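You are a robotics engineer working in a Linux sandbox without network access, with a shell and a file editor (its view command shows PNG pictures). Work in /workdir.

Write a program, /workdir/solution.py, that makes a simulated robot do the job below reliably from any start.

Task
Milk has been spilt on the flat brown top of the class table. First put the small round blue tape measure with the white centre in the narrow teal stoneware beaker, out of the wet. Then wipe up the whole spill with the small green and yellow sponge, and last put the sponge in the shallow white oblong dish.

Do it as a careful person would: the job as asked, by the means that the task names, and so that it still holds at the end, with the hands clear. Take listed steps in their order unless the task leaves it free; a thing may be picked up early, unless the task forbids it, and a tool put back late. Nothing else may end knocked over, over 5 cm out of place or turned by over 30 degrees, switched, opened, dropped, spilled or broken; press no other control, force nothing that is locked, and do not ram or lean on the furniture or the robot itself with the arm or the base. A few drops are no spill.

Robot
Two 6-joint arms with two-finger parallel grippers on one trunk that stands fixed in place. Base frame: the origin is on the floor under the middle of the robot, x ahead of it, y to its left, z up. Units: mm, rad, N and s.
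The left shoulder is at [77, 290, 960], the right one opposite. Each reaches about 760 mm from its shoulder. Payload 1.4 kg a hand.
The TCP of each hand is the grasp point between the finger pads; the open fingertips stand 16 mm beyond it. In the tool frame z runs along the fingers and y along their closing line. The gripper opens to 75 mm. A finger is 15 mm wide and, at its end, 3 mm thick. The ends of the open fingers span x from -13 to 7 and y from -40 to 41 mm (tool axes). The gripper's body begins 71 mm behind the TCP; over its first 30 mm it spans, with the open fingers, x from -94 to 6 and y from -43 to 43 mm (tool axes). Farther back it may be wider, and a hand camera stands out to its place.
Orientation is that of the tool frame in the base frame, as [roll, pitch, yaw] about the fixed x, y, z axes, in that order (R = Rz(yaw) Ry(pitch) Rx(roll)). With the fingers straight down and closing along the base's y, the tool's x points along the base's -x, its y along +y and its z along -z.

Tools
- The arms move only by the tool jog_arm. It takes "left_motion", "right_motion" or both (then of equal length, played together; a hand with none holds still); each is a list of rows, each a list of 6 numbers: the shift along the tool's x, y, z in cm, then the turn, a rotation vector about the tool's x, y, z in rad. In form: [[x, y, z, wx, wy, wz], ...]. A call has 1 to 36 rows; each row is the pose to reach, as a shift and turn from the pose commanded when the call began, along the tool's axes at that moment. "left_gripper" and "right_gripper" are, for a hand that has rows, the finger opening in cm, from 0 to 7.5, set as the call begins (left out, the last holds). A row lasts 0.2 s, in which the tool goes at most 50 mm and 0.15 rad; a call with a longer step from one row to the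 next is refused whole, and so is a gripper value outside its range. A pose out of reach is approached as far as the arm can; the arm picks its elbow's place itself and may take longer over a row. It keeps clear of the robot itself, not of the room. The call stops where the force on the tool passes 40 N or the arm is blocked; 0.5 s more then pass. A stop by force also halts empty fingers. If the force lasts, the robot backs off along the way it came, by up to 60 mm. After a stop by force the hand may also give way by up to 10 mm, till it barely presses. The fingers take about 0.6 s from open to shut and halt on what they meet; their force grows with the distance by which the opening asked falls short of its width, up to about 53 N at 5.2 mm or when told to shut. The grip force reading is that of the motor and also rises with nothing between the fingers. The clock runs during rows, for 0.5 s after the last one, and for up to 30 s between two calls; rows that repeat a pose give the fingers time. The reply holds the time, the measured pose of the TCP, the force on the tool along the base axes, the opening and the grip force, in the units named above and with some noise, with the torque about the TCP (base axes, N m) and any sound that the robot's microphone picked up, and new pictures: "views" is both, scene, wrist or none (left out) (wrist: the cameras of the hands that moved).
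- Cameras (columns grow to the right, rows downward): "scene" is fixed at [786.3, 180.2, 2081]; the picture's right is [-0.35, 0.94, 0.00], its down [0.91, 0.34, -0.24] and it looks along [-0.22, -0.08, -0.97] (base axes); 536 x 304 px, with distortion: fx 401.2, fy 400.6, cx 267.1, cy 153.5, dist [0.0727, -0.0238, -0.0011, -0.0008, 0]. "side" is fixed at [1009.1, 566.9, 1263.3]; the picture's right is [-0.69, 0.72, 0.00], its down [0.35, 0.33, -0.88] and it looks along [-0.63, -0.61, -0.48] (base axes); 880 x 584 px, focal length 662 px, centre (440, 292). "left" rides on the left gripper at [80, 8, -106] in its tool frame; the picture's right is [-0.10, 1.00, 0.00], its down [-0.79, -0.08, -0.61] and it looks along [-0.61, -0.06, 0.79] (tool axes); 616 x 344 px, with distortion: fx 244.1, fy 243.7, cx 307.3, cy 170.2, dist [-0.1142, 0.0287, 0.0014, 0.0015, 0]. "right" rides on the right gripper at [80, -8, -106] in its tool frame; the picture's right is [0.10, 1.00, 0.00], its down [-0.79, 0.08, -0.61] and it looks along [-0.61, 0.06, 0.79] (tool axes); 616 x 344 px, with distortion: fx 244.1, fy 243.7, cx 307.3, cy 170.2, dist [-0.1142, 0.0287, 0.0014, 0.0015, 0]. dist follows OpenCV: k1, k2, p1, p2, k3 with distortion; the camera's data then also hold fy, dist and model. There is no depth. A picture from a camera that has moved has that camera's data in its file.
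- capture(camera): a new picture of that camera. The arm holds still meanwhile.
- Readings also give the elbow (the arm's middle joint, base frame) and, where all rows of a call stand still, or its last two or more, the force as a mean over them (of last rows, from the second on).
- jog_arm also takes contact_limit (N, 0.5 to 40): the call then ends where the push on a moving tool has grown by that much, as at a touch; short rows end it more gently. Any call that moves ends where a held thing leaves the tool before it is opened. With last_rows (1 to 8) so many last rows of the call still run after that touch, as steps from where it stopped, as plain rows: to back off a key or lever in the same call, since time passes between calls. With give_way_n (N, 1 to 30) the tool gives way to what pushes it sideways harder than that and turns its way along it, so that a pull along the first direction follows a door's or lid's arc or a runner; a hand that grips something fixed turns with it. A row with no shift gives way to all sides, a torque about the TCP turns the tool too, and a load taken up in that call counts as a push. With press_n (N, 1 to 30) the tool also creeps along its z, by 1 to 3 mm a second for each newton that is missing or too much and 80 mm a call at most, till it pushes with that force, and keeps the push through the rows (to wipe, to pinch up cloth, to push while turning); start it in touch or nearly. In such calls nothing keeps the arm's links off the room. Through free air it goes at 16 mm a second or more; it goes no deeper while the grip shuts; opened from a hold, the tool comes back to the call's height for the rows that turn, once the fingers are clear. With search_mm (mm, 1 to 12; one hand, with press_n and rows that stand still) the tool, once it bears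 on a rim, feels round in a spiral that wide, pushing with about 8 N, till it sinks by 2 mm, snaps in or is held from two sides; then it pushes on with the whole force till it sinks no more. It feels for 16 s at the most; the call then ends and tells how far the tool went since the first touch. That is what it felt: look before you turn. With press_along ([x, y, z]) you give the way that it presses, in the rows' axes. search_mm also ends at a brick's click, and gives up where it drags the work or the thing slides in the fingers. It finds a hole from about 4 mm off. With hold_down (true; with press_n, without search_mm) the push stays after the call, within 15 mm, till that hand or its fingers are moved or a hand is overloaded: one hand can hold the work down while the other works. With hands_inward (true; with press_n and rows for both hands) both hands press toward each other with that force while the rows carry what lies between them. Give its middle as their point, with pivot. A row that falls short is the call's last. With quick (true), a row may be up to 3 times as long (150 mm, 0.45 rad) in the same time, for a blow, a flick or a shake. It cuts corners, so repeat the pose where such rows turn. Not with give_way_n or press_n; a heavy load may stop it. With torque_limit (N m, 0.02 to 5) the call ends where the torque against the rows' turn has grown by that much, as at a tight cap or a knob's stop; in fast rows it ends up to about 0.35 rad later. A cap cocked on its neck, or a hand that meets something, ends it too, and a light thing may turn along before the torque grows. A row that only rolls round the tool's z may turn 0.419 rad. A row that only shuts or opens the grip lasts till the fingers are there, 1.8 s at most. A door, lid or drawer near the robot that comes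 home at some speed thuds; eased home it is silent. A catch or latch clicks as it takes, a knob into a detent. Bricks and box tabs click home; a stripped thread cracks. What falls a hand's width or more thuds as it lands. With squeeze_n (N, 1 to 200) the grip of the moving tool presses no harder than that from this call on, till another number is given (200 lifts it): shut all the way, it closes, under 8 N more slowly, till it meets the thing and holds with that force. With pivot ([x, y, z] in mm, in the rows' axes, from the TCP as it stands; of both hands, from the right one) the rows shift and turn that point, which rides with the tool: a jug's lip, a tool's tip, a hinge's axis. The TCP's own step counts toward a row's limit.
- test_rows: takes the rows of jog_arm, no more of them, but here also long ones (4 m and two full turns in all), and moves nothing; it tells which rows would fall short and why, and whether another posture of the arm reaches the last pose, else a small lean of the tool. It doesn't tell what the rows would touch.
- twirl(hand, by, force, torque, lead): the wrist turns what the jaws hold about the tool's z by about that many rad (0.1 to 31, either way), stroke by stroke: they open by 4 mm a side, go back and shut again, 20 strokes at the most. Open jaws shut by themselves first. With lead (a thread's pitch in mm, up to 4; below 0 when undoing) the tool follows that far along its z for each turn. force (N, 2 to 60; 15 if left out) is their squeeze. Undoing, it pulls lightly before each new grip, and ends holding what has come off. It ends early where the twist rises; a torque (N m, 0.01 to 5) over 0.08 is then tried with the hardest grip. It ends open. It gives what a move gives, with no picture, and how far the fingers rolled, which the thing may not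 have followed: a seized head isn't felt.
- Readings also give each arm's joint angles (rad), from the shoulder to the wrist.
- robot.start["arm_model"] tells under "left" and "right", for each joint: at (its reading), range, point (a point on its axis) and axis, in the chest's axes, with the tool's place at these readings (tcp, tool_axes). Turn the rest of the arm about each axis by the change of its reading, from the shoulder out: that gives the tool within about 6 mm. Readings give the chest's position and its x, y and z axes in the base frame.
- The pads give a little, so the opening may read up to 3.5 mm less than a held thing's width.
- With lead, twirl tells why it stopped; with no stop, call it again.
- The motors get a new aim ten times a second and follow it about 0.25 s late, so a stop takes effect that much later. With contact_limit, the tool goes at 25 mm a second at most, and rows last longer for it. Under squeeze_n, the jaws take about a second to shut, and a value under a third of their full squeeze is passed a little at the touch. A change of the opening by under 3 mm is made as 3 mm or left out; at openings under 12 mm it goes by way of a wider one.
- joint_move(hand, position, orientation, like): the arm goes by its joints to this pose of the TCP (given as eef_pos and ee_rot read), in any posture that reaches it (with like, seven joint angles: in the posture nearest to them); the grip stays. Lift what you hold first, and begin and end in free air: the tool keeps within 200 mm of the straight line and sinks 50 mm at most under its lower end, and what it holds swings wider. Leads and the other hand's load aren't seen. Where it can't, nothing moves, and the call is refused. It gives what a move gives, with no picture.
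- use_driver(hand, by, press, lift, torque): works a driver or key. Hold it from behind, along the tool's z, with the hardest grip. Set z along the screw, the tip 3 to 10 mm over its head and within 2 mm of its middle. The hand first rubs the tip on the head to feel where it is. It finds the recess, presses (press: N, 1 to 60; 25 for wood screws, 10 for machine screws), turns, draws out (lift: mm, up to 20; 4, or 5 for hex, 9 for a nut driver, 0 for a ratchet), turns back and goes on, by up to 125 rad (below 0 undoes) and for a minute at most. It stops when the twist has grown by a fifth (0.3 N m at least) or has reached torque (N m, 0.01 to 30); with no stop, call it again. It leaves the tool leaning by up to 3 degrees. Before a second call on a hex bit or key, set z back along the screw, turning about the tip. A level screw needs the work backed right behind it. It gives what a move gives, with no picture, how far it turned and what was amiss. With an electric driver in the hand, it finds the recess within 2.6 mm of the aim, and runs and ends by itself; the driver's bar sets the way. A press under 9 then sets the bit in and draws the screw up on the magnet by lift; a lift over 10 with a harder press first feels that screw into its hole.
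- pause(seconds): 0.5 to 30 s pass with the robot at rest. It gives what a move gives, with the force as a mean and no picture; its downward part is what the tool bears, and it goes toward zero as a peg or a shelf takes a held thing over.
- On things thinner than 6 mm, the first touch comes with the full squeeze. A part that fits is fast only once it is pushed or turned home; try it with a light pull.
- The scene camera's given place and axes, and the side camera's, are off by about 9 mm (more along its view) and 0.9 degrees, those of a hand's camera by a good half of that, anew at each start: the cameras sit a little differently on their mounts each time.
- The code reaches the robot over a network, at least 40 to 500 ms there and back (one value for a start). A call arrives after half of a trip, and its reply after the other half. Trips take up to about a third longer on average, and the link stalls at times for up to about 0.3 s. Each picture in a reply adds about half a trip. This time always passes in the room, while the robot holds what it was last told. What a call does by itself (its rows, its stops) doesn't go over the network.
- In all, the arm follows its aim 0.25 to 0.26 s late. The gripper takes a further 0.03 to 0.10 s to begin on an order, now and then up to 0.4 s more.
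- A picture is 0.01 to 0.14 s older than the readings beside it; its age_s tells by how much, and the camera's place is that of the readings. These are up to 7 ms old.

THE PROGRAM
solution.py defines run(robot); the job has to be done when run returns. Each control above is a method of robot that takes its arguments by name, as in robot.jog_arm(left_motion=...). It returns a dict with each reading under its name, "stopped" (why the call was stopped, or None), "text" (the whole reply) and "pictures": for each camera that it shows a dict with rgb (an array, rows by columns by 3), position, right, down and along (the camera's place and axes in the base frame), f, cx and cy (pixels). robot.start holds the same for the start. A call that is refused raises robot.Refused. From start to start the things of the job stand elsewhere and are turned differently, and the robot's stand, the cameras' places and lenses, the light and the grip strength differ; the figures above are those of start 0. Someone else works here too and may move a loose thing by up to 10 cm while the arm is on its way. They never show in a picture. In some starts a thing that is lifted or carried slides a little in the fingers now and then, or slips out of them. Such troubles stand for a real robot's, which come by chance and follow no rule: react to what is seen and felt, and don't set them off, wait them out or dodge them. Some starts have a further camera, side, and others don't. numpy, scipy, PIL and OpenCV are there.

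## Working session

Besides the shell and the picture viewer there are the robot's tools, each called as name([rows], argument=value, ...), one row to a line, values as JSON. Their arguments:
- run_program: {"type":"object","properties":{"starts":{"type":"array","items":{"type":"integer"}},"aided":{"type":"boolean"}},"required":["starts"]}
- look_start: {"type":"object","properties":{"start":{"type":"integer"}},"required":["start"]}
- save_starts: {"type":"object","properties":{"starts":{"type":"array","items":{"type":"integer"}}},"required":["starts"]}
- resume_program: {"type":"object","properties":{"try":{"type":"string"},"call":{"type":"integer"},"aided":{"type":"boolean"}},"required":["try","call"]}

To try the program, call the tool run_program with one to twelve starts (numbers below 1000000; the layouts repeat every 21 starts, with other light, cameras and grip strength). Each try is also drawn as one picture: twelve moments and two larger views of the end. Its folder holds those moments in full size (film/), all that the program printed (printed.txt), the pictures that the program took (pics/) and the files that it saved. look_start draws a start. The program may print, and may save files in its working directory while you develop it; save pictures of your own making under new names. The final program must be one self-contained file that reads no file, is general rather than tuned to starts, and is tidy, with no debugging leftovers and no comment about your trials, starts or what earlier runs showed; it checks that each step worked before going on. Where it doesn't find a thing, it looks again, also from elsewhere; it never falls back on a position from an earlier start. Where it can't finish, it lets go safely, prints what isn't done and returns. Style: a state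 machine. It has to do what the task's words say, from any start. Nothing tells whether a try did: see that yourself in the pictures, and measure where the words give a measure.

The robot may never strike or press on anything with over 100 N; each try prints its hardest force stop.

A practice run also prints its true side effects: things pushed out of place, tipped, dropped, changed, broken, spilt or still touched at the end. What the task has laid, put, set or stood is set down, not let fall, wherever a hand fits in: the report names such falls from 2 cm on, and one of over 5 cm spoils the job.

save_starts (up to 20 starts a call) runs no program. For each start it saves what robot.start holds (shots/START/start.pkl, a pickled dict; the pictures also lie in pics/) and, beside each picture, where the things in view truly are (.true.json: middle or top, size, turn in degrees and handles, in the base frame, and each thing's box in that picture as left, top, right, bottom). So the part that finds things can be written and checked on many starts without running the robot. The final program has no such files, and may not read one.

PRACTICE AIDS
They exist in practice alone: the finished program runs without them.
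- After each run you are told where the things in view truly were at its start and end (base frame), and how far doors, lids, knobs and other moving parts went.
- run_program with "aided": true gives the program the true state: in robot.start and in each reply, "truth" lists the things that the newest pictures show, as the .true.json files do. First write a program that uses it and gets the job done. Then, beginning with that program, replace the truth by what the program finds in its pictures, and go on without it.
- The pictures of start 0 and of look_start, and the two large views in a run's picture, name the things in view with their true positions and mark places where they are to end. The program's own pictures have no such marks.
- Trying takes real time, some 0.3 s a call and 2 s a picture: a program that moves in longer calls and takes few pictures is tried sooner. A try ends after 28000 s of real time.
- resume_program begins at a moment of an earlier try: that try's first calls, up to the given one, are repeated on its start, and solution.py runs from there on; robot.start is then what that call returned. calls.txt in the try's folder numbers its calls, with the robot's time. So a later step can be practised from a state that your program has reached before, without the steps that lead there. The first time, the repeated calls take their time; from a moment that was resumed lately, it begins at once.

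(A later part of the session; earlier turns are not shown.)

```bash
cd /workdir && cat src/p3.py src/p4.py
```

```text
# ---------------------------------------------------------------- the arms

class Setback(Exception):
    """A step went wrong in a way that another attempt may mend."""


class Arm:
    """One arm, moved to true poses in spite of its soft and sticky joints."""
    FRICTION = radians([0.17, 0.65, 0.35, 0.25, 0.4, 0.3])        # by which each joint trails
    STIFFNESS = 1000 * np.array([75.0, 70, 70, 11, 11, 9])        # N mm / rad
    ELBOW, LEAST_BEND = 2, 0.65

    def __init__(self, robot, world, hand):
        self.robot, self.world, self.hand = robot, world, hand
        self.chain, self.side = world.chains[hand], 1 if hand == 'left' else -1
        self.reading = Reading.of(robot.start, hand, self.chain)
        self.command = self.reading.tool
        self.lead = np.zeros(6)     # by how much the joints' commands are ahead of them
        self.load = None

    @property
    def pose(self):
        return self.world.tool(self.reading)

    def heading(self, place):
        """Yaw of the line from the arm's base to a place."""
        return np.arctan2(*(place[:2] - self.chain.points[0, :2])[::-1])

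    def joints_for(self, pose):
        offsets = self.world.part(f'{self.hand} joints')
        joints, miss = self.chain.solve(pose, self.chain.rest + offsets, offsets)
        return joints - offsets, miss

    def reaches(self, *poses):
        solutions = (self.joints_for(pose) for pose in poses)
        return all(miss < 1 and joints[self.ELBOW] > self.LEAST_BEND for joints, miss in solutions)

    def send(self, poses, **options):
        """Play commanded poses, and check that nothing stopped the arm or left its hand."""
        rows = [step_between(np.eye(4), inv(self.command) @ pose) * np.repeat([0.1, 1], 3)
                for pose in poses]
        reply = self.robot.jog_arm(**{f'{self.hand}_motion': np.array(rows).tolist()}, **options)
        self.reading = Reading.of(reply, self.hand, self.chain)
        self.command = self.reading.tool if reply['stopped'] else poses[-1]
        if self.load and self.reading.gap < 12:
            raise Setback(f'the {self.load} slipped out of the fingers')
        if reply['stopped']:
            raise Setback(f'the {self.hand} arm stopped: {reply["stopped"]}')
        return reply

    def move(self, pose, pace=30.0, press=0.0):
        """Go straight to a pose, leading each joint against its friction.

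        With press, the joints are also wound up so far that the tool bears down with that force.
        """
        goal = self.joints_for(pose)[0]
        way = step_between(pose, self.pose)
        length = max(norm(way[:3]), 200 * norm(way[3:]))
        if length > 30 or press:
            before = self.joints_for(nudge(pose, way * min(30 / length, 1)))[0]
            lead = np.sign(goal - before) * self.FRICTION * 0.8
        else:
            sense = np.sign(goal - self.reading.joints)
            lead = sense * np.clip(sense * self.lead, 0.5 * self.FRICTION, 0.025)
        aimed = goal + lead - press * self.chain.jacobian(goal)[2] / self.STIFFNESS
        step = step_between(self.command, self.chain.pose(aimed))
        count = int(np.clip(np.ceil(max(norm(step[:3]) / pace, norm(step[3:]) / 0.1)), 1, 33))
        shares = np.r_[np.arange(1, count), count - 0.3, count, count] / count
        self.send([nudge(self.command, share * step) for share in shares])
        self.lead = lead if press else aimed - self.reading.joints

    def settle(self, pose, pace=12.0, tolerance=1.5):
        """Go to a pose and correct until the tool is there; height counts half."""
        for _ in range(5):
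            if norm(step_between(self.pose, pose)[:3] * (1, 1, 0.5)) < tolerance:
                break
            self.move(pose, pace)

    def above_clutter(self, pose):
        rise = self.world.table + CLUTTER_HEIGHT + 30 - pose[2, 3]
        return frame((0, 0, max(rise, 0))) @ pose

    def rise(self):
        if self.above_clutter(self.pose)[2, 3] > self.pose[2, 3] + 10:
            self.move(self.above_clutter(self.pose), 20)

    def travel(self, pose):
        """Go to a pose by a way that passes over everything on the table."""
        self.rise()
        self.move(self.above_clutter(pose))
        if self.above_clutter(pose)[2, 3] > pose[2, 3] + 1:
            self.move(pose, 20)

    def park(self):
        home = aim((330, self.side * 330, self.world.table + 240), 0, 0)
        if norm(step_between(self.pose, home)[:3]) > 30:
            self.travel(home)

    def set_fingers(self, gap, squeeze=200.0):
        rows = 6 if gap == 0 else 3
        self.send([self.command] * rows, squeeze_n=squeeze, **{f'{self.hand}_gripper': gap / 10})

    def take(self, name, squeeze, widths):
        """Shut the fingers on a thing, and check by their opening that they have it."""
        self.set_fingers(0, squeeze)
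        if not widths[0] < self.reading.gap < widths[1]:
            self.set_fingers(OPEN)
            raise Setback(f'the fingers missed the {name}')
        held = inv(self.pose) @ self.world.pose(name)
        held[1, 3] = 0
        self.world.place(name, held, IN_HAND, holder=self)
        self.load = name

    def release(self, gap):
        """Open the fingers this far; the thing is then expected where it was held."""
        name, self.load = self.load, None
        anchor = frame((0, 0, -self.world.table)) @ self.world.pose(name)
        self.world.place(name, anchor, spread(6, 5))
        self.world.fallen.add(name)
        self.set_fingers(gap)

    def holding(self, pose):
        """The tool's pose at which its load has this pose."""
        return pose @ inv(self.world.relative(self.load))


# ---------------------------------------------------------------- planning

def backed_off(pose, distance):
    return pose @ frame((0, 0, -distance))


def raised(pose, height):
    return frame((0, 0, height)) @ pose


def hovering(pose):
    return backed_off(raised(pose, 30), 30)


def yaw_of(pose):
    return np.arctan2(pose[1, 0], pose[0, 0])


def tip_at(pose, height):
    """The same tool pose, shifted up or down till the fingers' lowest point is at this height."""
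    return raised(pose, height - transform(pose, Fingers(OPEN).points())[:, 2].min())


def best_grasp(world, arm, name, options):
    """Of (cost, pose) pairs, the pose within reach that is cheapest and has room for the hand."""
    hand = np.r_[Fingers(OPEN + 8).points(), Fingers(OPEN).points(), CAMERA]
    hand = np.r_[hand, hand - (0, 0, 15), hand - (0, 0, 35)]
    points = np.array([transform(pose, hand) for _, pose in options])
    points[..., 2] = np.maximum(points[..., 2], world.table + 4)
    crowding = [world.crowded(each, own=name).sum() for each in points]
    for index in np.argsort(np.add([cost for cost, _ in options], crowding)):
        grasp = options[index][1]
        if arm.reaches(grasp, backed_off(grasp, STANDOFFS[0])):
            return grasp
    raise Setback(f'the {name} is out of reach')


def tape_grasp(world, arm):
    """Across the tape's round side, with the fingertips down at its foot."""
    middle = transform(world.pose('tape'), (0, 0, TAPE_HEIGHT / 2))
    options = []
    for swing, pitch in product(range(-90, 91, 15), (15, 5, 25, 35, 45, 50)):
        pose = aim(middle, arm.heading(middle) + radians(swing), radians(pitch)) @ frame((2, 0, -6))
        cost = abs(swing) / 20 + abs(pitch - 15) / 8
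        options.append((cost, tip_at(pose, middle[2] - TAPE_HEIGHT / 2 + 1)))
    return best_grasp(world, arm, 'tape', options)


def sponge_grasp(world, arm):
    """Across the sponge's width, leaning about as far as the reach to the dish will ask for."""
    sponge = world.pose('sponge')
    options = []
    for flip, pitch in product((0, np.pi), (42, 46, 36, 30, 22)):
        yaw = yaw_of(sponge) + flip
        pose = aim(transform(upright(sponge[:3, 3], yaw), (-4, 0, 0)), yaw, radians(pitch))
        cost = abs(pitch - 42) / 3 + 4 * (1 - np.cos(yaw - arm.heading(sponge[:3, 3])))
        options.append((cost, tip_at(pose, sponge[2, 3] + 10)))
    return best_grasp(world, arm, 'sponge', options)


def tape_release(world, arm):
    """Tool pose with the tape as deep in the beaker as leaves the fingers room to let go."""
    beaker = world.pose('beaker')[:3, 3]
    held = world.relative('tape')
    middle = transform(held, (0, 0, TAPE_HEIGHT / 2))
    points = np.r_[Fingers(arm.reading.gap + LET_GO).points(), transform(held, SHAPES['tape'].corners)]
    for pitch in radians(range(15, 61, 2)):
        lean = aim((0, 0, 0), arm.heading(beaker), pitch)
        for depth in range(60, -11, -2):
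            pose = frame((0, 0, -depth)) @ lean @ frame(-middle)
            x, y, z = transform(pose, points).T
            if ((z > 3) | (np.hypot(x, y) < BEAKER_MOUTH + 0.16 * z - 2.5)).all():
                break
        pose = frame(beaker + (0, 0, BEAKER_HEIGHT)) @ pose
        if arm.reaches(pose, raised(pose, 20)):
            return pose
    raise Setback('the beaker is out of reach')


def sponge_release(world, arm):
    """Tool pose with the sponge lengthwise on the dish's floor, as level as the reach allows."""
    dish = world.pose('dish')
    yaw = yaw_of(dish) + np.pi * (np.cos(yaw_of(dish) - arm.heading(dish[:3, 3])) < 0)
    for tilt, short in product(radians(range(0, 19, 3)), (0, 6, 12)):
        near_end = frame((-short - SPONGE_SIZE[0] / 2, 0, DISH_FLOOR), turn([0, -tilt, 0]))
        pose = arm.holding(upright(dish[:3, 3], yaw) @ near_end @ frame((SPONGE_SIZE[0] / 2, 0, 0)))
        if arm.reaches(pose, raised(pose, 20)):
            return pose
    raise Setback('the dish is out of reach')


def wiping_lanes(world, arm, milk):
    """Pairs of sponge poses: the ends of overlapping strokes across the milk, short of any thing."""
    middle = np.r_[(milk.min(axis=0) + milk.max(axis=0)) / 2, world.table]
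    patch = upright(middle, arm.heading(middle))
    flat = transform(inv(patch), np.c_[milk, np.full(len(milk), world.table)])
    (near, right, _), (far, left, _) = flat.min(axis=0), flat.max(axis=0)
    footprint = np.vstack([slab(SPONGE_SIZE[0] + grow, SPONGE_SIZE[1] + grow, 12 + grow / 2, 5)
                           for grow in (0, 16)])
    count = int(np.ceil((far - near) / 35))
    lanes = []
    for x in near + (np.arange(count) + 0.5) * (far - near) / count:
        stops = [patch @ frame((x, y, 0)) for y in np.arange(right - 20, left + 21, 4)]
        runs = [list(run) for blocked, run in groupby(
            stops, lambda stop: world.crowded(transform(stop, footprint), milk=milk).sum() > 1)
            if not blocked]
        run = max(runs, key=len, default=[])
        if len(run) > 5 and arm.reaches(arm.holding(run[0]), arm.holding(run[-1])):
            lanes.append((run[-1], run[0]))
    if not lanes:
        raise Setback('there is no room to wipe')
    return lanes


def viewpoint(world, arm, spot, distance=190, swing=0.0, aside=0.0):
    """A tool pose within reach from which the hand's camera sees a spot on the table."""
    spot = np.r_[spot[:2], world.table + 20]
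    for pitch in radians(range(25 if arm.load else 10, 66, 5)):
        pose = aim(spot, arm.heading(spot) + swing, pitch) @ frame((0, aside, -distance))
        if arm.reaches(arm.above_clutter(pose)):
            return arm.above_clutter(pose)
    return None


def overlap(one, other):
    """Shared area of two convex outlines against that of the larger."""
    return cv2.intersectConvexConvex(one, other)[0] / max(map(cv2.contourArea, (one, other)))


# ---------------------------------------------------------------- the job

class State(Enum):
    SURVEY = auto()
    PICK_TAPE = auto()
    PUT_TAPE = auto()
    CHECK_TAPE = auto()
    FIND_SPILL = auto()
    PICK_SPONGE = auto()
    WIPE = auto()
    CHECK_SPILL = auto()
    PUT_SPONGE = auto()
    CHECK_SPONGE = auto()
    RECOVER = auto()
    GIVE_UP = auto()
    FINISH = auto()


class Job:
    """The state machine: each state is the method of its name, which returns the next state."""
    STEPS = {'tape': 'the tape measure is not in the beaker',
             'milk': 'the milk is not wiped up',
             'sponge': 'the sponge is not in the dish'}
    SETBACKS = 14

    def __init__(self, robot):
        start = robot.start
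        chest = frame(start['chest position'], np.transpose(start['chest axes']))
        self.robot = robot
        self.world = World({hand: Chain(start['arm_model'][hand], chest) for hand in HANDS})
        self.arms = {hand: Arm(robot, self.world, hand) for hand in HANDS}
        self.arm = self.arms['right']    # the one at work
        self.milk = None                 # outline of the spill
        self.picked_at = None            # tool pose at which the load was taken up
        self.done = set()
        self.setbacks = 0

    def run(self):
        state = State.SURVEY
        while state:
            try:
                state = getattr(self, state.name.lower())()
            except (Setback, self.robot.Refused) as trouble:
                print(f'{state.name}: {trouble}')
                self.setbacks += 1
                if state is State.FINISH:
                    state = None
                elif state is State.GIVE_UP:
                    state = State.FINISH
                else:
                    state = State.RECOVER if self.setbacks < self.SETBACKS else State.GIVE_UP
        for step, complaint in self.STEPS.items():
            if step not in self.done:
                print(f'Not done: {complaint}.')

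    # ---- looking

    def look(self, *wanted):
        """Take a picture with the working hand; tell which things it shows."""
        arm = self.arm
        reply = arm.send([arm.command], views='wrist')
        return self.world.observe(Picture(arm.hand, reply, arm.reading), wanted)

    def look_down(self, *wanted):
        """The same with the camera over the scene."""
        return self.world.observe(Picture('scene', self.robot.capture(camera='scene')), wanted)

    def unknown(self):
        return [name for name in SHAPES if name not in self.world.anchors and name not in self.done]

    def work_at(self, *places):
        """Make the arm on the side of these places the working one, and park the other."""
        if not self.arm.load:
            hand = 'left' if np.mean([place[1] for place in places]) > 0 else 'right'
            self.arms['right' if hand == 'left' else 'left'].park()
            self.arm = self.arms[hand]

    def roam(self, near=None):
        """Bring a hand's camera to one viewpoint after another: round near, then all over."""
        aside = 130 * self.arm.side if self.arm.load == 'sponge' else 0
        views = [] if near is None else [(near, 0, aside), (near, 0.5, -aside), (near, -0.5, aside)]
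        sweep = [(np.array([x, self.arm.side * y]), 0, 0)
                 for y, x in product((80, 250, -80, -250), (620, 470))]
        for spot, swing, shift in views + sweep:
            if spot is not near:
                self.work_at(spot)
            pose = viewpoint(self.world, self.arm, spot, swing=swing, aside=shift)
            if pose is not None:
                self.arm.travel(pose)
                yield

    def find(self, name):
        near = self.world.pose(name)[:2, 3] if name in self.world.anchors else None
        for _ in self.roam(near):
            if name in self.look(*dict.fromkeys([name] + self.unknown())):
                return
        raise Setback(f'the {name} is not to be seen')

    def place_of(self, name):
        if name not in self.world.anchors:
            self.find(name)
        return self.world.pose(name)[:3, 3]

    def confirm(self, name, pose, leeway):
        """Check that a thing is still about where it was when this pose for the tool was planned."""
        before = self.world.pose(name)
        if name not in self.look(name):
            raise Setback(f'the {name} is no longer where it was')
        moved = self.world.pose(name) @ inv(before)
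        if norm((moved @ pose - pose)[:2, 3]) > leeway:
            raise Setback(f'the {name} has moved')

    def pick(self, name, plan, squeeze, widths):
        """Close in on a thing along the fingers, looking at it on each stage, and lift it."""
        arm, world = self.arm, self.world
        grasp = inv(world.pose(name)) @ plan(world, arm)
        arm.travel(backed_off(world.pose(name) @ grasp, STANDOFFS[0]))
        if name not in self.look(name):
            self.find(name)
            raise Setback(f'the {name} had moved')
        grasp = inv(world.pose(name)) @ plan(world, arm)
        arm.travel(backed_off(world.pose(name) @ grasp, STANDOFFS[0]))
        for distance in STANDOFFS[1:]:
            pose = world.pose(name) @ grasp
            arm.settle(backed_off(pose, distance), tolerance=1.5 + distance / 15)
            self.confirm(name, pose, 5 + distance / 6)
        arm.settle(world.pose(name) @ grasp, tolerance=2.5)
        self.picked_at = arm.pose
        arm.take(name, squeeze, widths)
        arm.rise()

    # ---- the states

    def survey(self):
        self.world.observe(Picture('scene', self.robot.start), self.unknown())
        for hand, arm in self.arms.items():
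            self.world.observe(Picture(hand, self.robot.start, arm.reading), self.unknown())
        self.work_at(self.place_of('tape'))
        self.place_of('beaker')
        return State.PICK_TAPE

    def pick_tape(self):
        self.work_at(self.place_of('beaker'), self.place_of('tape'))
        self.pick('tape', tape_grasp, squeeze=25, widths=(47, 57))
        return State.PUT_TAPE

    def put_tape(self):
        arm, world = self.arm, self.world
        arm.travel(backed_off(tape_release(world, arm), 130))
        if 'beaker' not in self.look('beaker'):
            self.find('beaker')
            raise Setback('the beaker had moved')
        arm.travel(hovering(tape_release(world, arm)))
        self.confirm('beaker', arm.pose, 12)
        for height in (20, 8, 0):
            pose = tape_release(world, arm)
            arm.settle(raised(pose, height), pace=6)
            if height != 8:
                self.confirm('beaker', pose, 5)
        arm.release(arm.reading.gap + LET_GO)
        world.forget('tape')
        arm.set_fingers(40)
        arm.move(raised(pose, 25), 10)
        arm.move(backed_off(arm.pose, 60))
        arm.set_fingers(OPEN)
        return State.CHECK_TAPE

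    def check_tape(self):
        self.arm.park()
        self.look_down('tape')
        picture, world = self.world.recent[-1], self.world
        mouth = transform(world.pose('beaker'), ring(BEAKER_MOUTH, BEAKER_HEIGHT))
        mouth = picture.silhouette(transform(inv(world.camera(picture)), mouth)) > 0
        if np.mean(blueness(picture.red, picture.blue, picture.light)[mouth] > 0.12) < 0.1:
            self.find('tape')
            return State.PICK_TAPE
        if 'tape' in world.anchors:
            world.forget('tape')
        self.done.add('tape')
        return State.FIND_SPILL

    def find_spill(self):
        """The spill is a white patch that lies flat: two viewpoints put it on the same place."""
        world = self.world
        self.work_at(self.place_of('sponge'), self.place_of('dish'))
        self.look_down()
        self.look()
        earlier = world.recent[-2:]
        first = [outline for picture in earlier for outline in world.puddles(picture)[:1]]
        for _ in self.roam(max(first, key=cv2.contourArea).mean(axis=0) if first else None):
            self.look('dish')
            for outline in world.puddles(world.recent[-1])[:1]:
                others = [other for picture in earlier for other in world.puddles(picture)]
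                if any(overlap(outline, other) > 0.7 for other in others):
                    self.milk = outline
                    return State.PICK_SPONGE
            earlier.append(world.recent[-1])
        raise Setback('the spill is not to be seen')

    def pick_sponge(self):
        self.work_at(self.place_of('sponge'), self.place_of('dish'), self.milk.mean(axis=0))
        self.pick('sponge', sponge_grasp, squeeze=15, widths=(15, 66))
        return State.PUT_SPONGE if 'milk' in self.done else State.WIPE

    def wipe(self):
        arm = self.arm
        lanes = wiping_lanes(self.world, arm, self.milk)
        start = arm.holding(lanes[0][0])
        arm.travel(raised(start, 25))
        arm.move(start, 8, press=WIPING_FORCE)
        drag = np.zeros((2, 3))
        for lane in lanes + lanes[::-1]:
            for end in (1, 0):
                pose = arm.holding(lane[end])
                arm.move(frame(drag[end]) @ pose, 12, press=WIPING_FORCE)
                drag[end, :2] = np.clip(drag[end] + 0.7 * (pose - arm.pose)[:3, 3], -25, 25)[:2]
        arm.move(raised(start, 25), 12)
        return State.CHECK_SPILL

    def check_spill(self):
        pictures = []
        for aside in (-120, 120):
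            pose = viewpoint(self.world, self.arm, self.milk.mean(axis=0), 150, aside=aside * self.arm.side)
            if pose is not None:
                self.arm.travel(pose)
                self.look()
                pictures.append(self.world.recent[-1])
        if self.world.film(pictures, self.milk) > 40:
            raise Setback('some milk is left')
        self.done.add('milk')
        return State.PUT_SPONGE

    def put_sponge(self):
        arm, world = self.arm, self.world
        self.find('dish')
        pose = sponge_release(world, arm)
        arm.travel(hovering(pose))
        self.look()
        pose = sponge_release(world, arm)
        arm.settle(raised(pose, 14))
        arm.move(pose, 6, press=1.5)
        arm.release(OPEN - 3)
        arm.move(hovering(arm.pose), 10)
        arm.set_fingers(OPEN)
        return State.CHECK_SPONGE

    def check_sponge(self):
        self.arm.travel(backed_off(self.arm.pose, 90))
        if not {'sponge', 'dish'} <= self.look('sponge', 'dish'):
            self.find('dish')
            self.find('sponge')
        on_dish = inv(self.world.pose('dish')) @ self.world.pose('sponge')
        foot = transform(on_dish, slab(*SPONGE_SIZE[:2], 8.4, 0))
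        if (abs(foot[:, :2]) > np.divide(DISH_INSIDE, 2) + 3).any():
            raise Setback('the sponge does not lie inside the dish')
        self.done.add('sponge')
        return State.FINISH

    def recover(self):
        """Get the hand clear, see what it still has, and go on with the first step not done."""
        arm, world = self.arm, self.world
        lost = arm.load if arm.reading.gap < 12 else None
        if lost:
            arm.release(OPEN)
            world.place(lost, upright(world.pose(lost)[:3, 3] * (1, 1, 0), yaw_of(world.pose(lost))), FALLEN)
        arm.rise()
        if not arm.load and arm.reading.gap < OPEN - 3:
            arm.set_fingers(OPEN)
        if 'tape' not in self.done:
            if arm.load:
                return State.PUT_TAPE
            return State.CHECK_TAPE if lost or 'tape' not in world.anchors else State.PICK_TAPE
        if self.milk is None:
            return State.FIND_SPILL
        if not arm.load:
            if lost:
                self.find('sponge')
            return State.PICK_SPONGE
        return State.PUT_SPONGE if 'milk' in self.done else State.WIPE

    def give_up(self):
        """Set a load down again where it was taken up."""
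        if self.arm.load:
            self.arm.travel(raised(self.picked_at, 20))
            self.arm.move(self.picked_at, 6, press=1.0)
            self.arm.release(OPEN)
        return State.FINISH

    def finish(self):
        self.arm.park()


def run(robot):
    Job(robot).run()
```

```bash
cd /workdir && cat dev/rp.py dev/wrap.py dev/viz.py dev/pm.py; ls runs/011_start2 runs/011_start2/pics | head -80; cat runs/011_start2/printed.txt
```

```text
"""replay a recorded try open-loop, with a trace: rp.py RUN [first last]"""
import sys,glob,pickle,time
sys.path.insert(0,'/workdir/dev')
import sol
from sol import *
np.set_printoptions(precision=1,suppress=True,linewidth=220)
NM={'tape':'tape measure','beaker':'stoneware beaker','sponge':'sponge','dish':'wool soap dish'}
class End(BaseException): pass
class Fake:
    class Refused(Exception): pass
    def __init__(s,log): s.log=log;s.start=log[0][2];s.i=0;s.T={};s.note(s.start);s.dev=0
    def note(s,r):
        s.fresh={t['name']:t for t in r.get('truth',[])} if r.get('pictures') else {};s.T.update(s.fresh)
    def __getattr__(s,n):
        def f(**k):
            s.i+=1
            if s.i>=len(s.log) or s.log[s.i][0]!=n: raise End
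            _,k0,r=s.log[s.i]
            if set(k0)!=set(k): print('DIVERGED at',s.i,set(k0),set(k));raise End
            if isinstance(r,str): raise s.Refused(r)
            s.note(r);return r
        return f
def replay(run,lo=0,hi=9999,moves=True,quiet=False,hook=None):
    f=glob.glob(f'/workdir/runs/{run}/calls.pkl')[0];R=Fake(pickle.load(open(f,'rb')));job=Job(R);w=job.world;last={}
    P=lambda *a:(not quiet) and lo<=R.i<=hi and print(f'{R.i:3d}',*a)
    def wrap(o,n,g): f0=getattr(o,n);setattr(o,n,lambda *a,**k:g(f0,*a,**k))
    s0=World.sight
    def sight(self,p,n,margin=None):
        sg=s0(self,p,n,margin)
        if margin is None or (sg and (not last.get(n) or sg.support>last[n].support)): last[n]=sg
        return sg
    World.sight=sight
    def obs(f0,p,wanted=()):
        last.clear();seen=f0(p,wanted);out='';p.call=R.i;p.sightings=dict(last);p.seen=seen
        for n in SHAPES:
            sg=last.get(n)
            if not sg and n not in wanted: continue
            s=f"{sg.visible:.1f}/{sg.support:.2f}/{sg.colour:.1f}" if sg else '-';e=''
            if n in seen and NM[n] in R.T:
                t=R.T[NM[n]];e=transform(w.pose(n),(0,0,{'tape':8,'beaker':43,'sponge':16,'dish':6}[n]))-t.get('centre',t.get('top'))
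            out+=f" |{n[:2].upper() if n in seen else n[:2]} {s} {e}"
        P('   look',p.camera[0],out)
        if hook: hook(job,R,p)
        return seen
    wrap(w,'observe',obs)
    def mv(a):
        def g(f0,pose,pace=30.,press=0.):
            try: f0(pose,pace,press)
            finally:
                e=step_between(pose,a.pose);z=pose[:3,2]
                if moves: P(f"{R.log[min(R.i,len(R.log)-1)][2].get('time',0):5.1f}",a.hand[0],pose[:3,3].round(),f'y{np.degrees(np.arctan2(-pose[0,1],pose[1,1])):.0f} p{np.degrees(np.arccos(-z[2])):.0f}','err',e[:3],np.degrees(e[3:]).round(),'gap',a.reading.gap,f'press {press}' if press else '')
        return g
    for a in job.arms.values(): wrap(a,'move',mv(a))
    for st in State: wrap(job,st.name.lower(),lambda f0,n=st.name:(P('==',n),f0())[1])
    def film(f0,*a): v=f0(*a);P('   film',v);return v
    wrap(w,'film',film)
    try: job.run()
    except End: pass
    finally: World.sight=s0
    return job,R
if __name__=='__main__':
    a=[x for x in sys.argv[2:] if x!='-m'];replay(sys.argv[1],*map(int,a),moves='-m' not in sys.argv)


import pickle as _pk
_run = run
class _Rec:
    def __init__(s, r): s.r = r; s.start = r.start; s.Refused = r.Refused; s.log = [('start', {}, r.start)]
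    def __getattr__(s, n):
        def f(**k):
            try: rep = getattr(s.r, n)(**k)
            except s.r.Refused as e:
                s.log.append((n, k, str(e))); raise
            s.log.append((n, k, rep)); return rep
        return f
def run(robot):
    r = _Rec(robot)
    try: _run(r)
    finally:
        _pk.dump(r.log, open('calls.pkl', 'wb')); print(len(r.log), 'calls', r.log[-1][2].get('time') if isinstance(r.log[-1][2], dict) else '')
from t1 import *
def crop(p,shape,pose,txt='',size=200,extra=None):
    pts,_=shape.outline(p,pose);px=p.project(transform(pose,pts));c=(px.max(0)+px.min(0))/2;r=max((px.max(0)-px.min(0)).max()*.75,16);k=size/(2*r)
    A=np.array([[k,0,size/2-k*c[0]],[0,k,size/2-k*c[1]]]);im=cv2.warpAffine(p.rgb[...,::-1],A,(size,size),flags=cv2.INTER_CUBIC).clip(0,255);im=(255*(im/255)**.8).astype(np.uint8)
    for u,ok in zip(px,p.shows(px)): cv2.circle(im,tuple(int(round(a)) for a in A@[*u,1]),1,(255,0,255) if ok else (0,255,255),-1)
    cv2.putText(im,txt,(3,12),0,.42,(0,255,255),1);return im
def sheet(ims,cols,f='/workdir/dev/m.png'):
    ims=list(ims)
    while len(ims)%cols: ims.append(np.zeros_like(ims[0]))
    cv2.imwrite(f,np.vstack([np.hstack(ims[i:i+cols]) for i in range(0,len(ims),cols)]))
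if __name__=='__main__':
  rows=pickle.load(open('/workdir/dev/t1.pkl','rb'));ims=[]
  sel=[(i,'scene','beaker') for i in range(7)]+[(i,'left','sponge') for i in(15,34,19)]
  sel+=[(i,'scene','dish') for i in range(40) if max([r[5] for r in rows if r[:3]==(i,'scene','dish') and r[3]<45]+[0])<.8]
  print(sel[10:])
  for i,cam,n in sel:
    s=load(i);ch,w=setup(s);p=pic(s,cam,ch);w.prepare(p);TP=tpos(i)
    R=sorted(w.search(p,n),key=lambda m:norm(m[1][:2,3]-TP[n]))
    if R: ims.append(crop(p,SHAPES[n],R[0][0].pose,f'{i} {R[0][0].support:.2f} {R[0][1][:2,3].round()}'))
  sheet(ims,7)
import sys,cv2,numpy as np,glob
d=sys.argv[1]; cols=int(sys.argv[2]); sc=float(sys.argv[3]); ims=[]
names=[]
for n in sys.argv[4:]: names+=sorted(glob.glob(f'/workdir/runs/{d}*/pics/{n}*.png'))
for f in names:
    im=cv2.imread(f); k=sc*616/im.shape[1]
    im=cv2.resize(im,None,fx=k,fy=k,interpolation=cv2.INTER_AREA if k<1 else cv2.INTER_CUBIC)
    cv2.putText(im,f.split('/')[-3][8:]+' '+f.split('/')[-1][:-4],(5,15),0,.5,(0,255,255),1); ims.append(im)
H=max(i.shape[0] for i in ims);W=max(i.shape[1] for i in ims)
ims=[cv2.copyMakeBorder(i,0,H-i.shape[0],0,W-i.shape[1],0) for i in ims]
while len(ims)%cols: ims.append(np.zeros_like(ims[0]))
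cv2.imwrite('/workdir/dev/m.png',np.vstack([np.hstack(ims[i:i+cols]) for i in range(0,len(ims),cols)]))
runs/011_start2:
calls.pkl
calls.txt
film
film.png
pics
printed.txt
solution.py

runs/011_start2/pics:
000_left.json
000_left.png
000_right.json
000_right.png
000_scene.json
000_scene.png
000_side.json
000_side.png
004_right.json
004_right.png
006_right.json
006_right.png
010_right.json
010_right.png
013_right.json
013_right.png
021_right.json
021_right.png
027_right.json
027_right.png
030_right.json
030_right.png
038_right.json
038_right.png
041_right.json
041_right.png
051_scene.json
051_scene.png
052_scene.json
052_scene.png
053_left.json
053_left.png
055_left.json
055_left.png
058_left.json
058_left.png
062_left.json
062_left.png
065_left.json
065_left.png
068_left.json
068_left.png
072_left.json
072_left.png
076_left.json
076_left.png
078_left.json
078_left.png
081_left.json
081_left.png
084_left.json
084_left.png
088_left.json
088_left.png
091_left.json
091_left.png
095_left.json
095_left.png
099_left.json
099_left.png
103_left.json
103_left.png
105_left.json
105_left.png
109_left.json
109_left.png
112_left.json
112_left.png
117_left.json
117_left.png
PICK_SPONGE: the sponge is no longer where it was
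PICK_SPONGE: the sponge is no longer where it was
PICK_SPONGE: the sponge is no longer where it was
PICK_SPONGE: the sponge is no longer where it was
PICK_SPONGE: the sponge is no longer where it was
WIPE: there is no room to wipe
WIPE: there is no room to wipe
WIPE: there is no room to wipe
WIPE: there is no room to wipe
WIPE: there is no room to wipe
WIPE: there is no room to wipe
WIPE: there is no room to wipe
WIPE: there is no room to wipe
WIPE: there is no room to wipe
Not done: the milk is not wiped up.
Not done: the sponge is not in the dish.
113 calls 206.5
```

```bash
cd /workdir && time python3 dev/rp.py 011_start2 2>&1 | cut -c1-200 | sed -n 1,140p
```

```text
  0 == SURVEY
  0    look s  |SP 1.0/1.00/1.0 [-13.3   1.8  -1.4] |DI 1.0/1.00/1.0 [-16.9   1.5  -1.5] |be 1.0/0.92/0.7  |ta 1.0/0.72/1.0 
  0    look l  |SP 0.8/1.00/1.0 [-10.3   0.8  -1.8] |DI 0.4/1.00/1.0 [-14.3   0.2  -1.8] |be -  |TA 1.0/1.00/0.9 [-8.3 -2.9 -1.8]
  0    look r  |SP 1.0/0.99/1.0 [-8.7  0.7 -2.1] |be 1.0/0.29/0.4  |TA 1.0/0.97/0.9 [-8.3  0.8 -2.1]
  1   2.9 l [330. 330. 978.] y-0 p0 err [0.6 1.4 0.6] [ 0. -0. -0.] gap 75.0 
  2   7.2 r [ 545. -109.  930.] y21 p25 err [ 0.8 -1.5  1. ] [-0.  0. -0.] gap 75.0 
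  3    look r  |SP 0.9/1.00/1.0 [-7.7 -1.2 -3.1] |DI 0.8/0.83/1.0 [-10.9  -1.5  -5.1] |BE 1.0/0.78/1.0 [-9.4 -1.2 -3.1]
  3 == PICK_TAPE
  4  11.2 r [ 370. -177.  897.] y22 p15 err [ 0.4  2.7 -0.4] [ 0.  0. -0.] gap 75.0 
  5    look r  |sp 0.3/1.00/1.0  |di 0.2/0.94/1.0  |BE 0.6/0.78/1.0 [-10.2  -1.4  -3.9] |TA 1.0/1.00/0.9 [-7.2  0.2 -3.8]
  6  14.0 r [ 370. -176.  896.] y22 p15 err [ 0.1 -0.6  0.1] [-0.  0. -0.] gap 75.0 
  7  16.6 r [ 386. -169.  829.] y22 p15 err [-1.1  1.6 -0.2] [0. 0. 0.] gap 75.0 
  8    look r  |TA 1.0/1.00/0.9 [-7.2 -0.3 -4. ]
  9  19.7 r [ 397. -165.  785.] y21 p15 err [0.2 0.  0.5] [-0. -0. -0.] gap 75.0 
 10    look r  |TA 1.0/1.00/0.9 [-7.2 -1.5 -4. ]
 11  22.6 r [ 406. -163.  751.] y20 p15 err [-1.7  0.7  0.8] [-0.  0.  0.] gap 75.0 
 12  24.0 r [ 406. -163.  751.] y20 p15 err [2.5 0.4 0.9] [ 0. -1. -0.] gap 75.0 
 13  25.3 r [ 406. -163.  751.] y20 p15 err [1.8 1.7 0.7] [ 0. -1.  0.] gap 75.0 
 14  26.7 r [ 406. -163.  751.] y20 p15 err [1.8 1.2 0.7] [ 0. -1.  0.] gap 75.0 
 15  28.1 r [ 406. -163.  751.] y20 p15 err [2.1 0.6 0.6] [ 0. -0. -0.] gap 75.0 
 16    look r  |TA 1.0/1.00/0.9 [-7.5 -2.2 -4.4]
 17  30.7 r [ 405. -163.  751.] y21 p15 err [1.8 1.1 1.3] [ 0. -0. -0.] gap 75.0 
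 19  36.2 r [ 405. -162.  866.] y21 p15 err [-1.5 -1.1 -3.7] [-0.  1.  0.] gap 51.3 
 19 == PUT_TAPE
 20  38.7 r [559. -86. 926.] y23 p39 err [-2.9 -0.2 -2.1] [-0.  1.  0.] gap 51.3 
 21    look r  |SP 0.4/1.00/1.0 [-7.9 -0.6 -4.8] |DI 0.9/0.86/1.0 [-10.7  -1.9  -7. ] |BE 0.7/0.78/1.0 [-9.5 -0.9 -5. ] |TA 0.7/1.00/0.9 [-5.  -0.4 -6.2]
 22  41.7 r [618. -61. 878.] y23 p39 err [-0.7 -0.2  0.3] [0. 0. 0.] gap 51.3 
 23    look r  |DI 0.9/0.84/0.9 [-10.   -1.8  -6.6] |BE 0.5/0.89/1.0 [-9.1 -1.6 -4.6] |TA 0.7/1.00/0.9 [-6.3 -0.1 -6.2]
 24  45.6 r [635. -54. 847.] y23 p39 err [-0.9 -2.2 -0. ] [-0.  0.  0.] gap 51.3 
 25  47.0 r [635. -54. 847.] y23 p39 err [1.2 1.  0.6] [ 0. -0.  0.] gap 51.3 
 26  48.3 r [635. -54. 847.] y23 p39 err [-2.   0.1 -3.6] [-0.  0. -0.] gap 51.3 
 27  49.8 r [635. -54. 847.] y23 p39 err [-0.9 -1.1 -1.9] [-0.  0. -0.] gap 51.3 
 28  51.1 r [635. -54. 847.] y23 p39 err [-0.5  0.1 -0.7] [-0.  0. -0.] gap 51.3 
 29    look r  |DI 0.8/0.85/0.9 [-9.5 -1.6 -6.9] |BE 0.5/0.84/1.0 [-8.9 -1.8 -4.8] |TA 0.7/1.00/0.9 [-6.3 -0.7 -5.3]
 30  54.3 r [636. -54. 834.] y23 p39 err [-0.4 -0.4  1.3] [0. 0. 0.] gap 51.3 
 31  56.0 r [636. -54. 826.] y23 p39 err [-0.  -0.1  0.3] [0. 0. 0.] gap 51.3 
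 32    look r  |DI 0.8/0.88/0.9 [-9.3 -1.5 -6.9] |BE 0.5/0.77/1.0 [-9.2 -1.8 -4.8] |TA 0.7/0.77/0.9 [-1.9  0.4 -5.1]
 35  62.4 r [636. -54. 851.] y23 p39 err [-0.7 -0.6 -3.8] [-0.  1.  0.] gap 40.2 
 36  63.9 r [601. -69. 894.] y23 p38 err [-0.  -0.3 -6. ] [-0.  0.  0.] gap 40.2 
 37 == CHECK_TAPE
 38  69.2 r [ 330. -330.  975.] y-0 p0 err [-0.4  1.2  1. ] [-0. -0.  0.] gap 75.0 
 39    look s  |SP 1.0/1.00/1.0 [-7.6 -0.8 -4.9] |DI 1.0/1.00/1.0 [-9.7 -1.4 -5.2] |BE 1.0/0.81/1.0 [-9.4 -0.9 -5.1] |ta 1.0/0.46/0.5 
 39 == FIND_SPILL
 40    look s  |SP 1.0/1.00/1.0 [-7.6 -1.  -5. ] |DI 1.0/1.00/1.0 [-9.8 -1.5 -5.3] |BE 1.0/0.81/1.0 [-9.4 -0.6 -5.2]
 41    look l  |SP 0.8/1.00/1.0 [-9.1  1.6 -5.2] |be 0.3/1.00/1.0 
 42  74.2 l [524. 241. 938.] y-7 p15 err [ 1.   0.2 -1.2] [0. 0. 0.] gap 75.0 
 43    look l  |SP 1.0/1.00/1.0 [-7.  -0.6 -5.8] |DI 0.8/0.79/1.0 [-9.6 -3.1 -8. ] |BE 1.0/0.92/0.9 [-9.5  0.4 -6. ]
 43 == PICK_SPONGE
 44  80.0 l [503. 174. 870.] y-90 p42 err [-1.4 -1.9 -0.7] [ 0. -0. -0.] gap 75.0 
 45    look l  |SP 1.0/0.97/1.0 [-6.8 -1.2 -5.8] |DI 0.4/1.00/1.0 [-7.8 -4.  -8.1] |BE 0.7/0.78/0.8 [-8.7 -0.9 -6.1]
 46  82.6 l [504. 173. 870.] y-90 p42 err [ 0.5 -1.3  0.4] [ 0. -0. -0.] gap 75.0 
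 47  85.2 l [504. 126. 818.] y-90 p42 err [-0.5 -0.2  1.5] [-0. -0.  0.] gap 75.0 
 48    look l  |SP 1.0/0.96/1.0 [-7.9 -0.8 -5.1] |be 0.6/0.71/0.7 
 49  88.3 l [502.  97. 785.] y-91 p42 err [-0.1  0.2  1.2] [-0. -0.  0.] gap 75.0 
 50    look l  |SP 1.0/0.90/0.9 [-8.3  0.2 -5. ] |be 0.5/0.66/0.6 
 51  91.2 l [502.  74. 759.] y-91 p42 err [0.3 0.1 2.1] [ 0.  0. -0.] gap 75.0 
 52    look l  |sp 0.9/0.84/0.6  |di 0.2/1.00/0.8  |be 0.4/0.73/0.5 
PICK_SPONGE: the sponge is no longer where it was
 52 == RECOVER
 53  94.7 l [502.  74. 865.] y-91 p42 err [-1.3  1.5 -3.7] [0. 1. 0.] gap 75.0 
 53 == PICK_SPONGE
 54  96.8 l [503. 175. 871.] y-91 p42 err [ 1.7 -1.3  0.4] [-0. -0.  0.] gap 75.0 
 55    look l  |SP 1.0/1.00/1.0 [-6.3 -0.4 -4.8] |DI 0.4/0.97/1.0 [-7.1 -4.3 -7.3] |BE 0.7/0.84/0.9 [-8.8 -1.2 -5.3]
 56  99.5 l [503. 174. 871.] y-90 p42 err [-0.2 -0.1 -0.4] [ 0.  0. -0.] gap 75.0 
 57 102.1 l [503. 127. 819.] y-90 p42 err [-0.7 -0.4  1.6] [-0. -0.  0.] gap 75.0 
 58    look l  |SP 1.0/0.96/1.0 [-7.7  0.1 -4.5] |be 0.6/0.80/0.6 
 59 105.2 l [501.  97. 786.] y-90 p42 err [-2.1  0.6 -1.1] [-0.  1. -0.] gap 75.0 
 60    look l  |SP 1.0/0.92/0.9 [-8.   0.7 -4.5] |di 0.2/0.92/0.9  |be 0.5/0.66/0.6 
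 61 108.2 l [501.  75. 760.] y-90 p42 err [-0.8  0.3 -0.9] [-0.  0.  0.] gap 75.0 
 62    look l  |sp 0.7/0.83/0.5  |di 0.2/1.00/0.7  |be 0.4/0.79/0.5 
PICK_SPONGE: the sponge is no longer where it was
 62 == RECOVER
 63 111.7 l [500.  75. 865.] y-90 p42 err [-1.5  1.9 -4.8] [0. 1. 0.] gap 75.0 
 63 == PICK_SPONGE
 64 113.8 l [501. 175. 871.] y-90 p42 err [-0.3  0.3 -2.1] [0. 0. 0.] gap 75.0 
 65    look l  |SP 1.0/1.00/1.0 [-6.8 -0.3 -4.3] |DI 0.5/1.00/1.0 [-6.8 -4.2 -6.8] |BE 0.7/0.74/0.8 [-8.9 -1.1 -4.9]
 66 116.4 l [501. 175. 871.] y-89 p42 err [ 0.4  0.1 -0.2] [-0. -0. -0.] gap 75.0 
 67 119.0 l [502. 128. 819.] y-89 p42 err [-0.2  0.7  1.7] [-0. -0.  0.] gap 75.0 
 68    look l  |SP 1.0/0.96/1.0 [-8.4 -0.3 -4. ] |di 0.2/1.00/1.0  |be 0.5/0.72/0.6 
 69 122.3 l [500.  98. 786.] y-89 p42 err [-0.3 -0.4  1.3] [-0. -0.  0.] gap 75.0 
 70    look l  |SP 1.0/0.92/0.9 [-8.7 -0.2 -4. ] |di 0.2/0.92/0.9  |be 0.5/0.68/0.6 
 71 125.3 l [500.  75. 760.] y-89 p42 err [-1.7  0.2  1.4] [0. 0. 0.] gap 75.0 
 72 126.6 l [500.  75. 760.] y-89 p42 err [ 2.1 -0.4 -0.2] [-0. -0. -0.] gap 75.0 
 73 128.0 l [500.  75. 760.] y-89 p42 err [-0.5 -0.  -2.3] [ 0. -0. -0.] gap 75.0 
 74    look l  |sp 0.7/0.90/0.5  |di 0.2/0.94/0.7  |be 0.4/0.74/0.5 
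PICK_SPONGE: the sponge is no longer where it was
 74 == RECOVER
 75 131.5 l [500.  75. 866.] y-90 p42 err [-1.4  1.1 -4.9] [0. 1. 0.] gap 75.0 
 75 == PICK_SPONGE
 76 133.5 l [499. 175. 872.] y-89 p42 err [ 0.5 -0.  -1.7] [ 0.  0. -0.] gap 75.0 
 77    look l  |SP 1.0/1.00/1.0 [-5.9 -0.1 -3.8] |DI 0.5/1.00/1.0 [-6.7 -4.1 -6.3] |BE 0.6/0.83/0.8 [-9.1 -0.8 -4.4]
 78 136.1 l [500. 175. 872.] y-89 p42 err [0.4 0.2 0.3] [ 0.  0. -0.] gap 75.0 
 79 138.7 l [501. 128. 820.] y-89 p42 err [ 0.1 -0.5  1.1] [-0. -0. -0.] gap 75.0 
 80    look l  |SP 1.0/0.94/1.0 [-7.7 -0.2 -3.5] |di 0.2/1.00/1.0  |be 0.5/0.67/0.6 
 81 141.8 l [500.  98. 787.] y-89 p42 err [ 0.7 -1.   3. ] [-0. -0. -0.] gap 75.0 
 82    look l  |SP 1.0/0.90/0.9 [-7.8 -0.  -3.6] |be 0.5/0.69/0.6 
 83 144.8 l [500.  75. 761.] y-89 p42 err [-0.6  1.2  1.4] [0. 0. 0.] gap 75.0 
 84 146.1 l [500.  75. 761.] y-89 p42 err [ 0.4 -1.3 -0. ] [-0. -0. -0.] gap 75.0 
 85    look l  |sp 0.8/0.85/0.5  |di 0.2/0.94/0.8  |be 0.4/0.79/0.5 
PICK_SPONGE: the sponge is no longer where it was
 85 == RECOVER
 86 149.8 l [501.  74. 866.] y-89 p42 err [-0.6  1.4 -3.5] [0. 1. 0.] gap 75.0 
 86 == PICK_SPONGE
 87 151.8 l [499. 175. 872.] y-89 p42 err [ 1.7 -0.8 -1.1] [ 0. -0. -0.] gap 75.0 
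 88    look l  |SP 1.0/1.00/1.0 [-5.9  0.3 -3.5] |DI 0.5/1.00/1.0 [-6.6 -4.1 -6. ] |BE 0.6/0.83/0.8 [-9.2 -0.7 -4.2]
 89 154.5 l [498. 183. 866.] y-88 p46 err [-0.2 -0.2  0.1] [ 0. -0. -0.] gap 75.0 
 90 155.9 l [498. 183. 865.] y-88 p46 err [ 0.3  0.  -0.2] [ 0. -0.  0.] gap 75.0 
 91 158.5 l [499. 133. 816.] y-88 p46 err [0.3 0.1 1.9] [-0. -0. -0.] gap 75.0 
 92    look l  |SP 1.0/0.93/0.9 [-7.5  0.9 -3.2] |di 0.2/1.00/0.9  |be 0.6/0.62/0.7 
 93 161.7 l [498. 101. 785.] y-88 p46 err [0.5 0.3 1.9] [-0. -0. -0.] gap 75.0 
 94    look l  |sp 1.0/0.88/0.6  |di 0.2/0.92/0.9  |be 0.5/0.70/0.6 
PICK_SPONGE: the sponge is no longer where it was
 94 == RECOVER
 95 165.1 l [499. 101. 866.] y-88 p46 err [-1.6  1.2 -3.7] [0. 1. 0.] gap 75.0 
 95 == PICK_SPONGE
 96 166.9 l [497. 151. 891.] y-88 p30 err [-1.5 -0.5 -2.5] [ 0.  0. -0.] gap 75.0 
 97    look l  |SP 1.0/1.00/1.0 [-5.7 -0.3 -3. ] |DI 0.5/1.00/1.0 [-6.7 -4.1 -5.5] |BE 0.5/0.92/0.8 [-9.2 -0.4 -3.7]
 98 169.5 l [498. 150. 892.] y-88 p30 err [-0.6  0.1  0. ] [-0.  0.  0.] gap 75.0 
 99 172.1 l [500. 115. 831.] y-88 p30 err [ 0.  -0.3  2.3] [-0. -0.  0.] gap 75.0 
100    look l  |SP 1.0/1.00/1.0 [-7.1 -1.5 -2.9] |di 0.3/0.95/1.0  |be 0.4/0.93/0.6 
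101 175.3 l [499.  91. 792.] y-88 p30 err [-0.5  0.7  0.1] [-0.  0.  0.] gap 75.0 
102    look l  |SP 1.0/1.00/1.0 [-7.5 -1.9 -2.9] |di 0.2/0.92/1.0  |be 0.3/0.83/0.3 
103 178.2 l [499.  73. 762.] y-88 p30 err [-0.3  0.6  1.9] [ 0.  0. -0.] gap 75.0 
104    look l  |SP 0.9/0.98/1.0 [-7.7 -1.6 -2.9] |di 0.2/0.93/1.0  |be 0.2/0.72/0.3 
106 187.3 l [503.  72. 867.] y-88 p30 err [-2.8  0.4 -4.6] [ 0.  1. -0.] gap 29.2 
106 == WIPE
WIPE: there is no room to wipe
106 == RECOVER
106 == WIPE
WIPE: there is no room to wipe
106 == RECOVER
106 == WIPE
WIPE: there is no room to wipe
106 == RECOVER
106 == WIPE
WIPE: there is no room to wipe
106 == RECOVER
106 == WIPE
WIPE: there is no room to wipe
106 == RECOVER
real	0m10.169s
user	0m10.110s
sys	0m0.195s
```

```bash
cd /workdir && python3 dev/pm.py 011_start2 3 0.85 052_scene 055_left 058_left 062_left 065_left 068_left 109_left 112_left 117_left
```

```text
(no output)
```

View /workdir/dev/m.png

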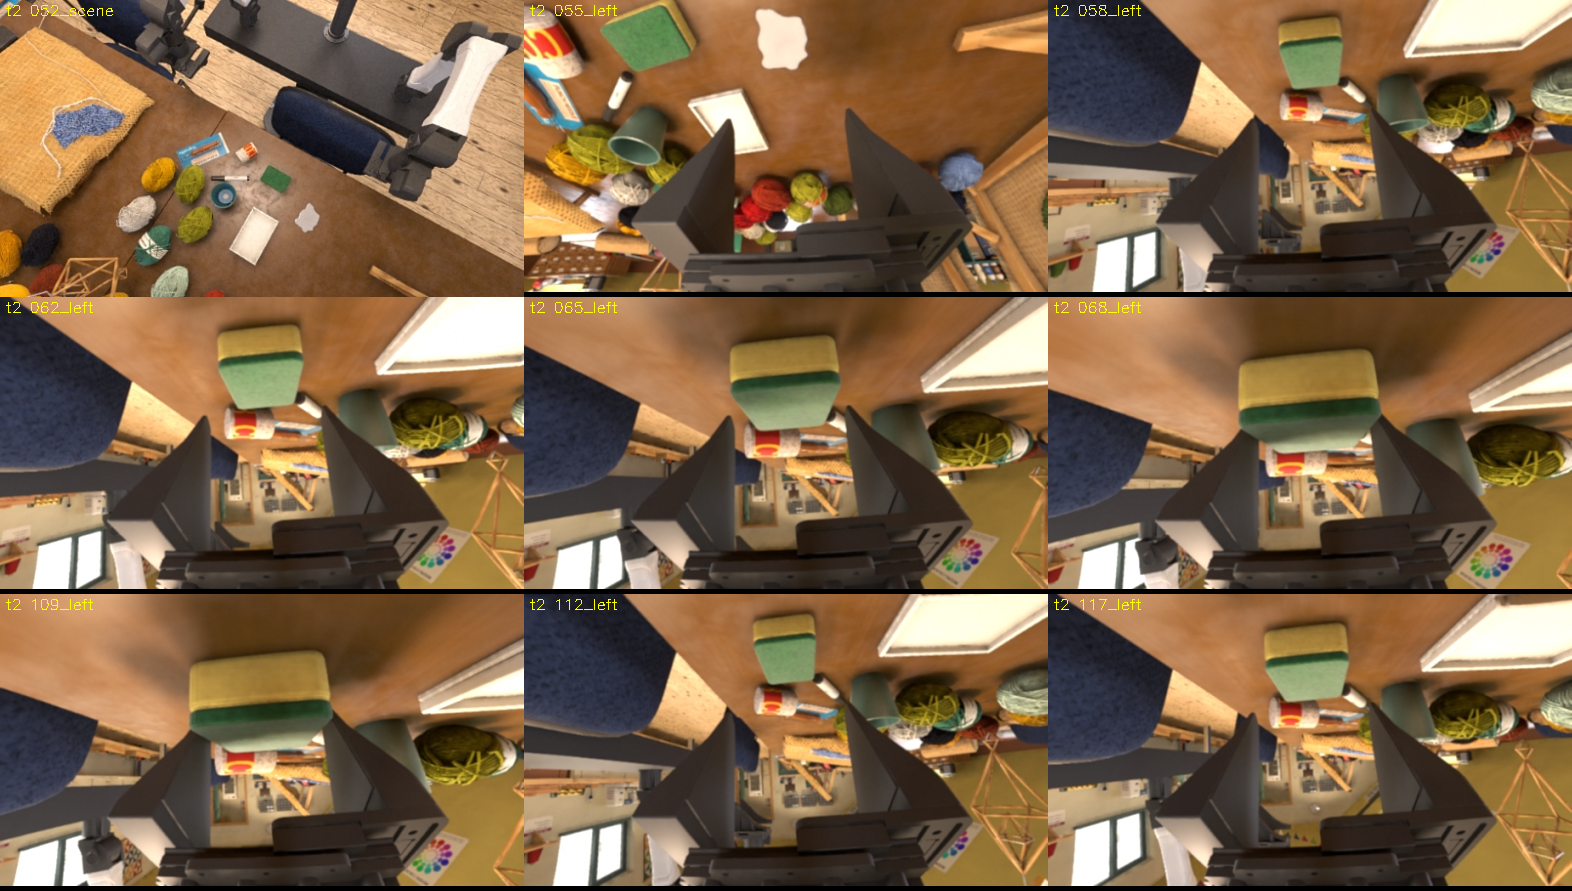

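```bash
cd /workdir && python3 dev/rp.py 011_start2 104 200 2>&1 | cut -c1-200 | grep -v -e "no room" -e RECOVER -e "== WIPE"; tail -12 runs/011_start2/calls.txt | cut -c1-220; ls runs/011_start2/film
```

```text
PICK_SPONGE: the sponge is no longer where it was
PICK_SPONGE: the sponge is no longer where it was
PICK_SPONGE: the sponge is no longer where it was
PICK_SPONGE: the sponge is no longer where it was
PICK_SPONGE: the sponge is no longer where it was
104    look l  |SP 0.9/0.98/1.0 [-7.7 -1.6 -2.9] |di 0.2/0.93/1.0  |be 0.2/0.72/0.3 
106 187.3 l [503.  72. 867.] y-88 p30 err [-2.8  0.4 -4.6] [ 0.  1. -0.] gap 29.2 
106 == GIVE_UP
107 192.8 l [499.  74. 867.] y-88 p30 err [ 1.7 -0.4  3.8] [-0. -0.  0.] gap 29.2 
108 195.0 l [499.  74. 784.] y-88 p30 err [-0.2 -0.5  1.7] [ 0. -1. -0.] gap 29.2 
109 197.2 l [499.  74. 764.] y-88 p30 err [-1.   1.5  4.3] [ 0. -0.  0.] gap 29.2 press 1.0
110 == FINISH
111 201.9 l [498.  75. 867.] y-88 p30 err [-1.8 -0.3 -3.8] [ 0.  1. -0.] gap 75.0 
112 206.5 l [330. 330. 977.] y-0 p0 err [ 1.2 -0.5 -0.8] [-0. -0.  0.] gap 75.0 
Not done: the milk is not wiped up.
Not done: the sponge is not in the dish.
101 175.3 s jog_arm
102 176.2 s jog_arm
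103 178.2 s jog_arm
104 179.2 s jog_arm
105 185.0 s jog_arm
106 187.3 s jog_arm
107 192.8 s jog_arm
108 195.0 s jog_arm
109 197.2 s jog_arm
110 199.4 s jog_arm
111 201.9 s jog_arm
112 206.5 s jog_arm
00_0s.png
01_18s.png
02_34s.png
03_51s.png
04_69s.png
05_75s.png
06_91s.png
07_108s.png
08_129s.png
09_153s.png
10_185s.png
11_207s.png
```

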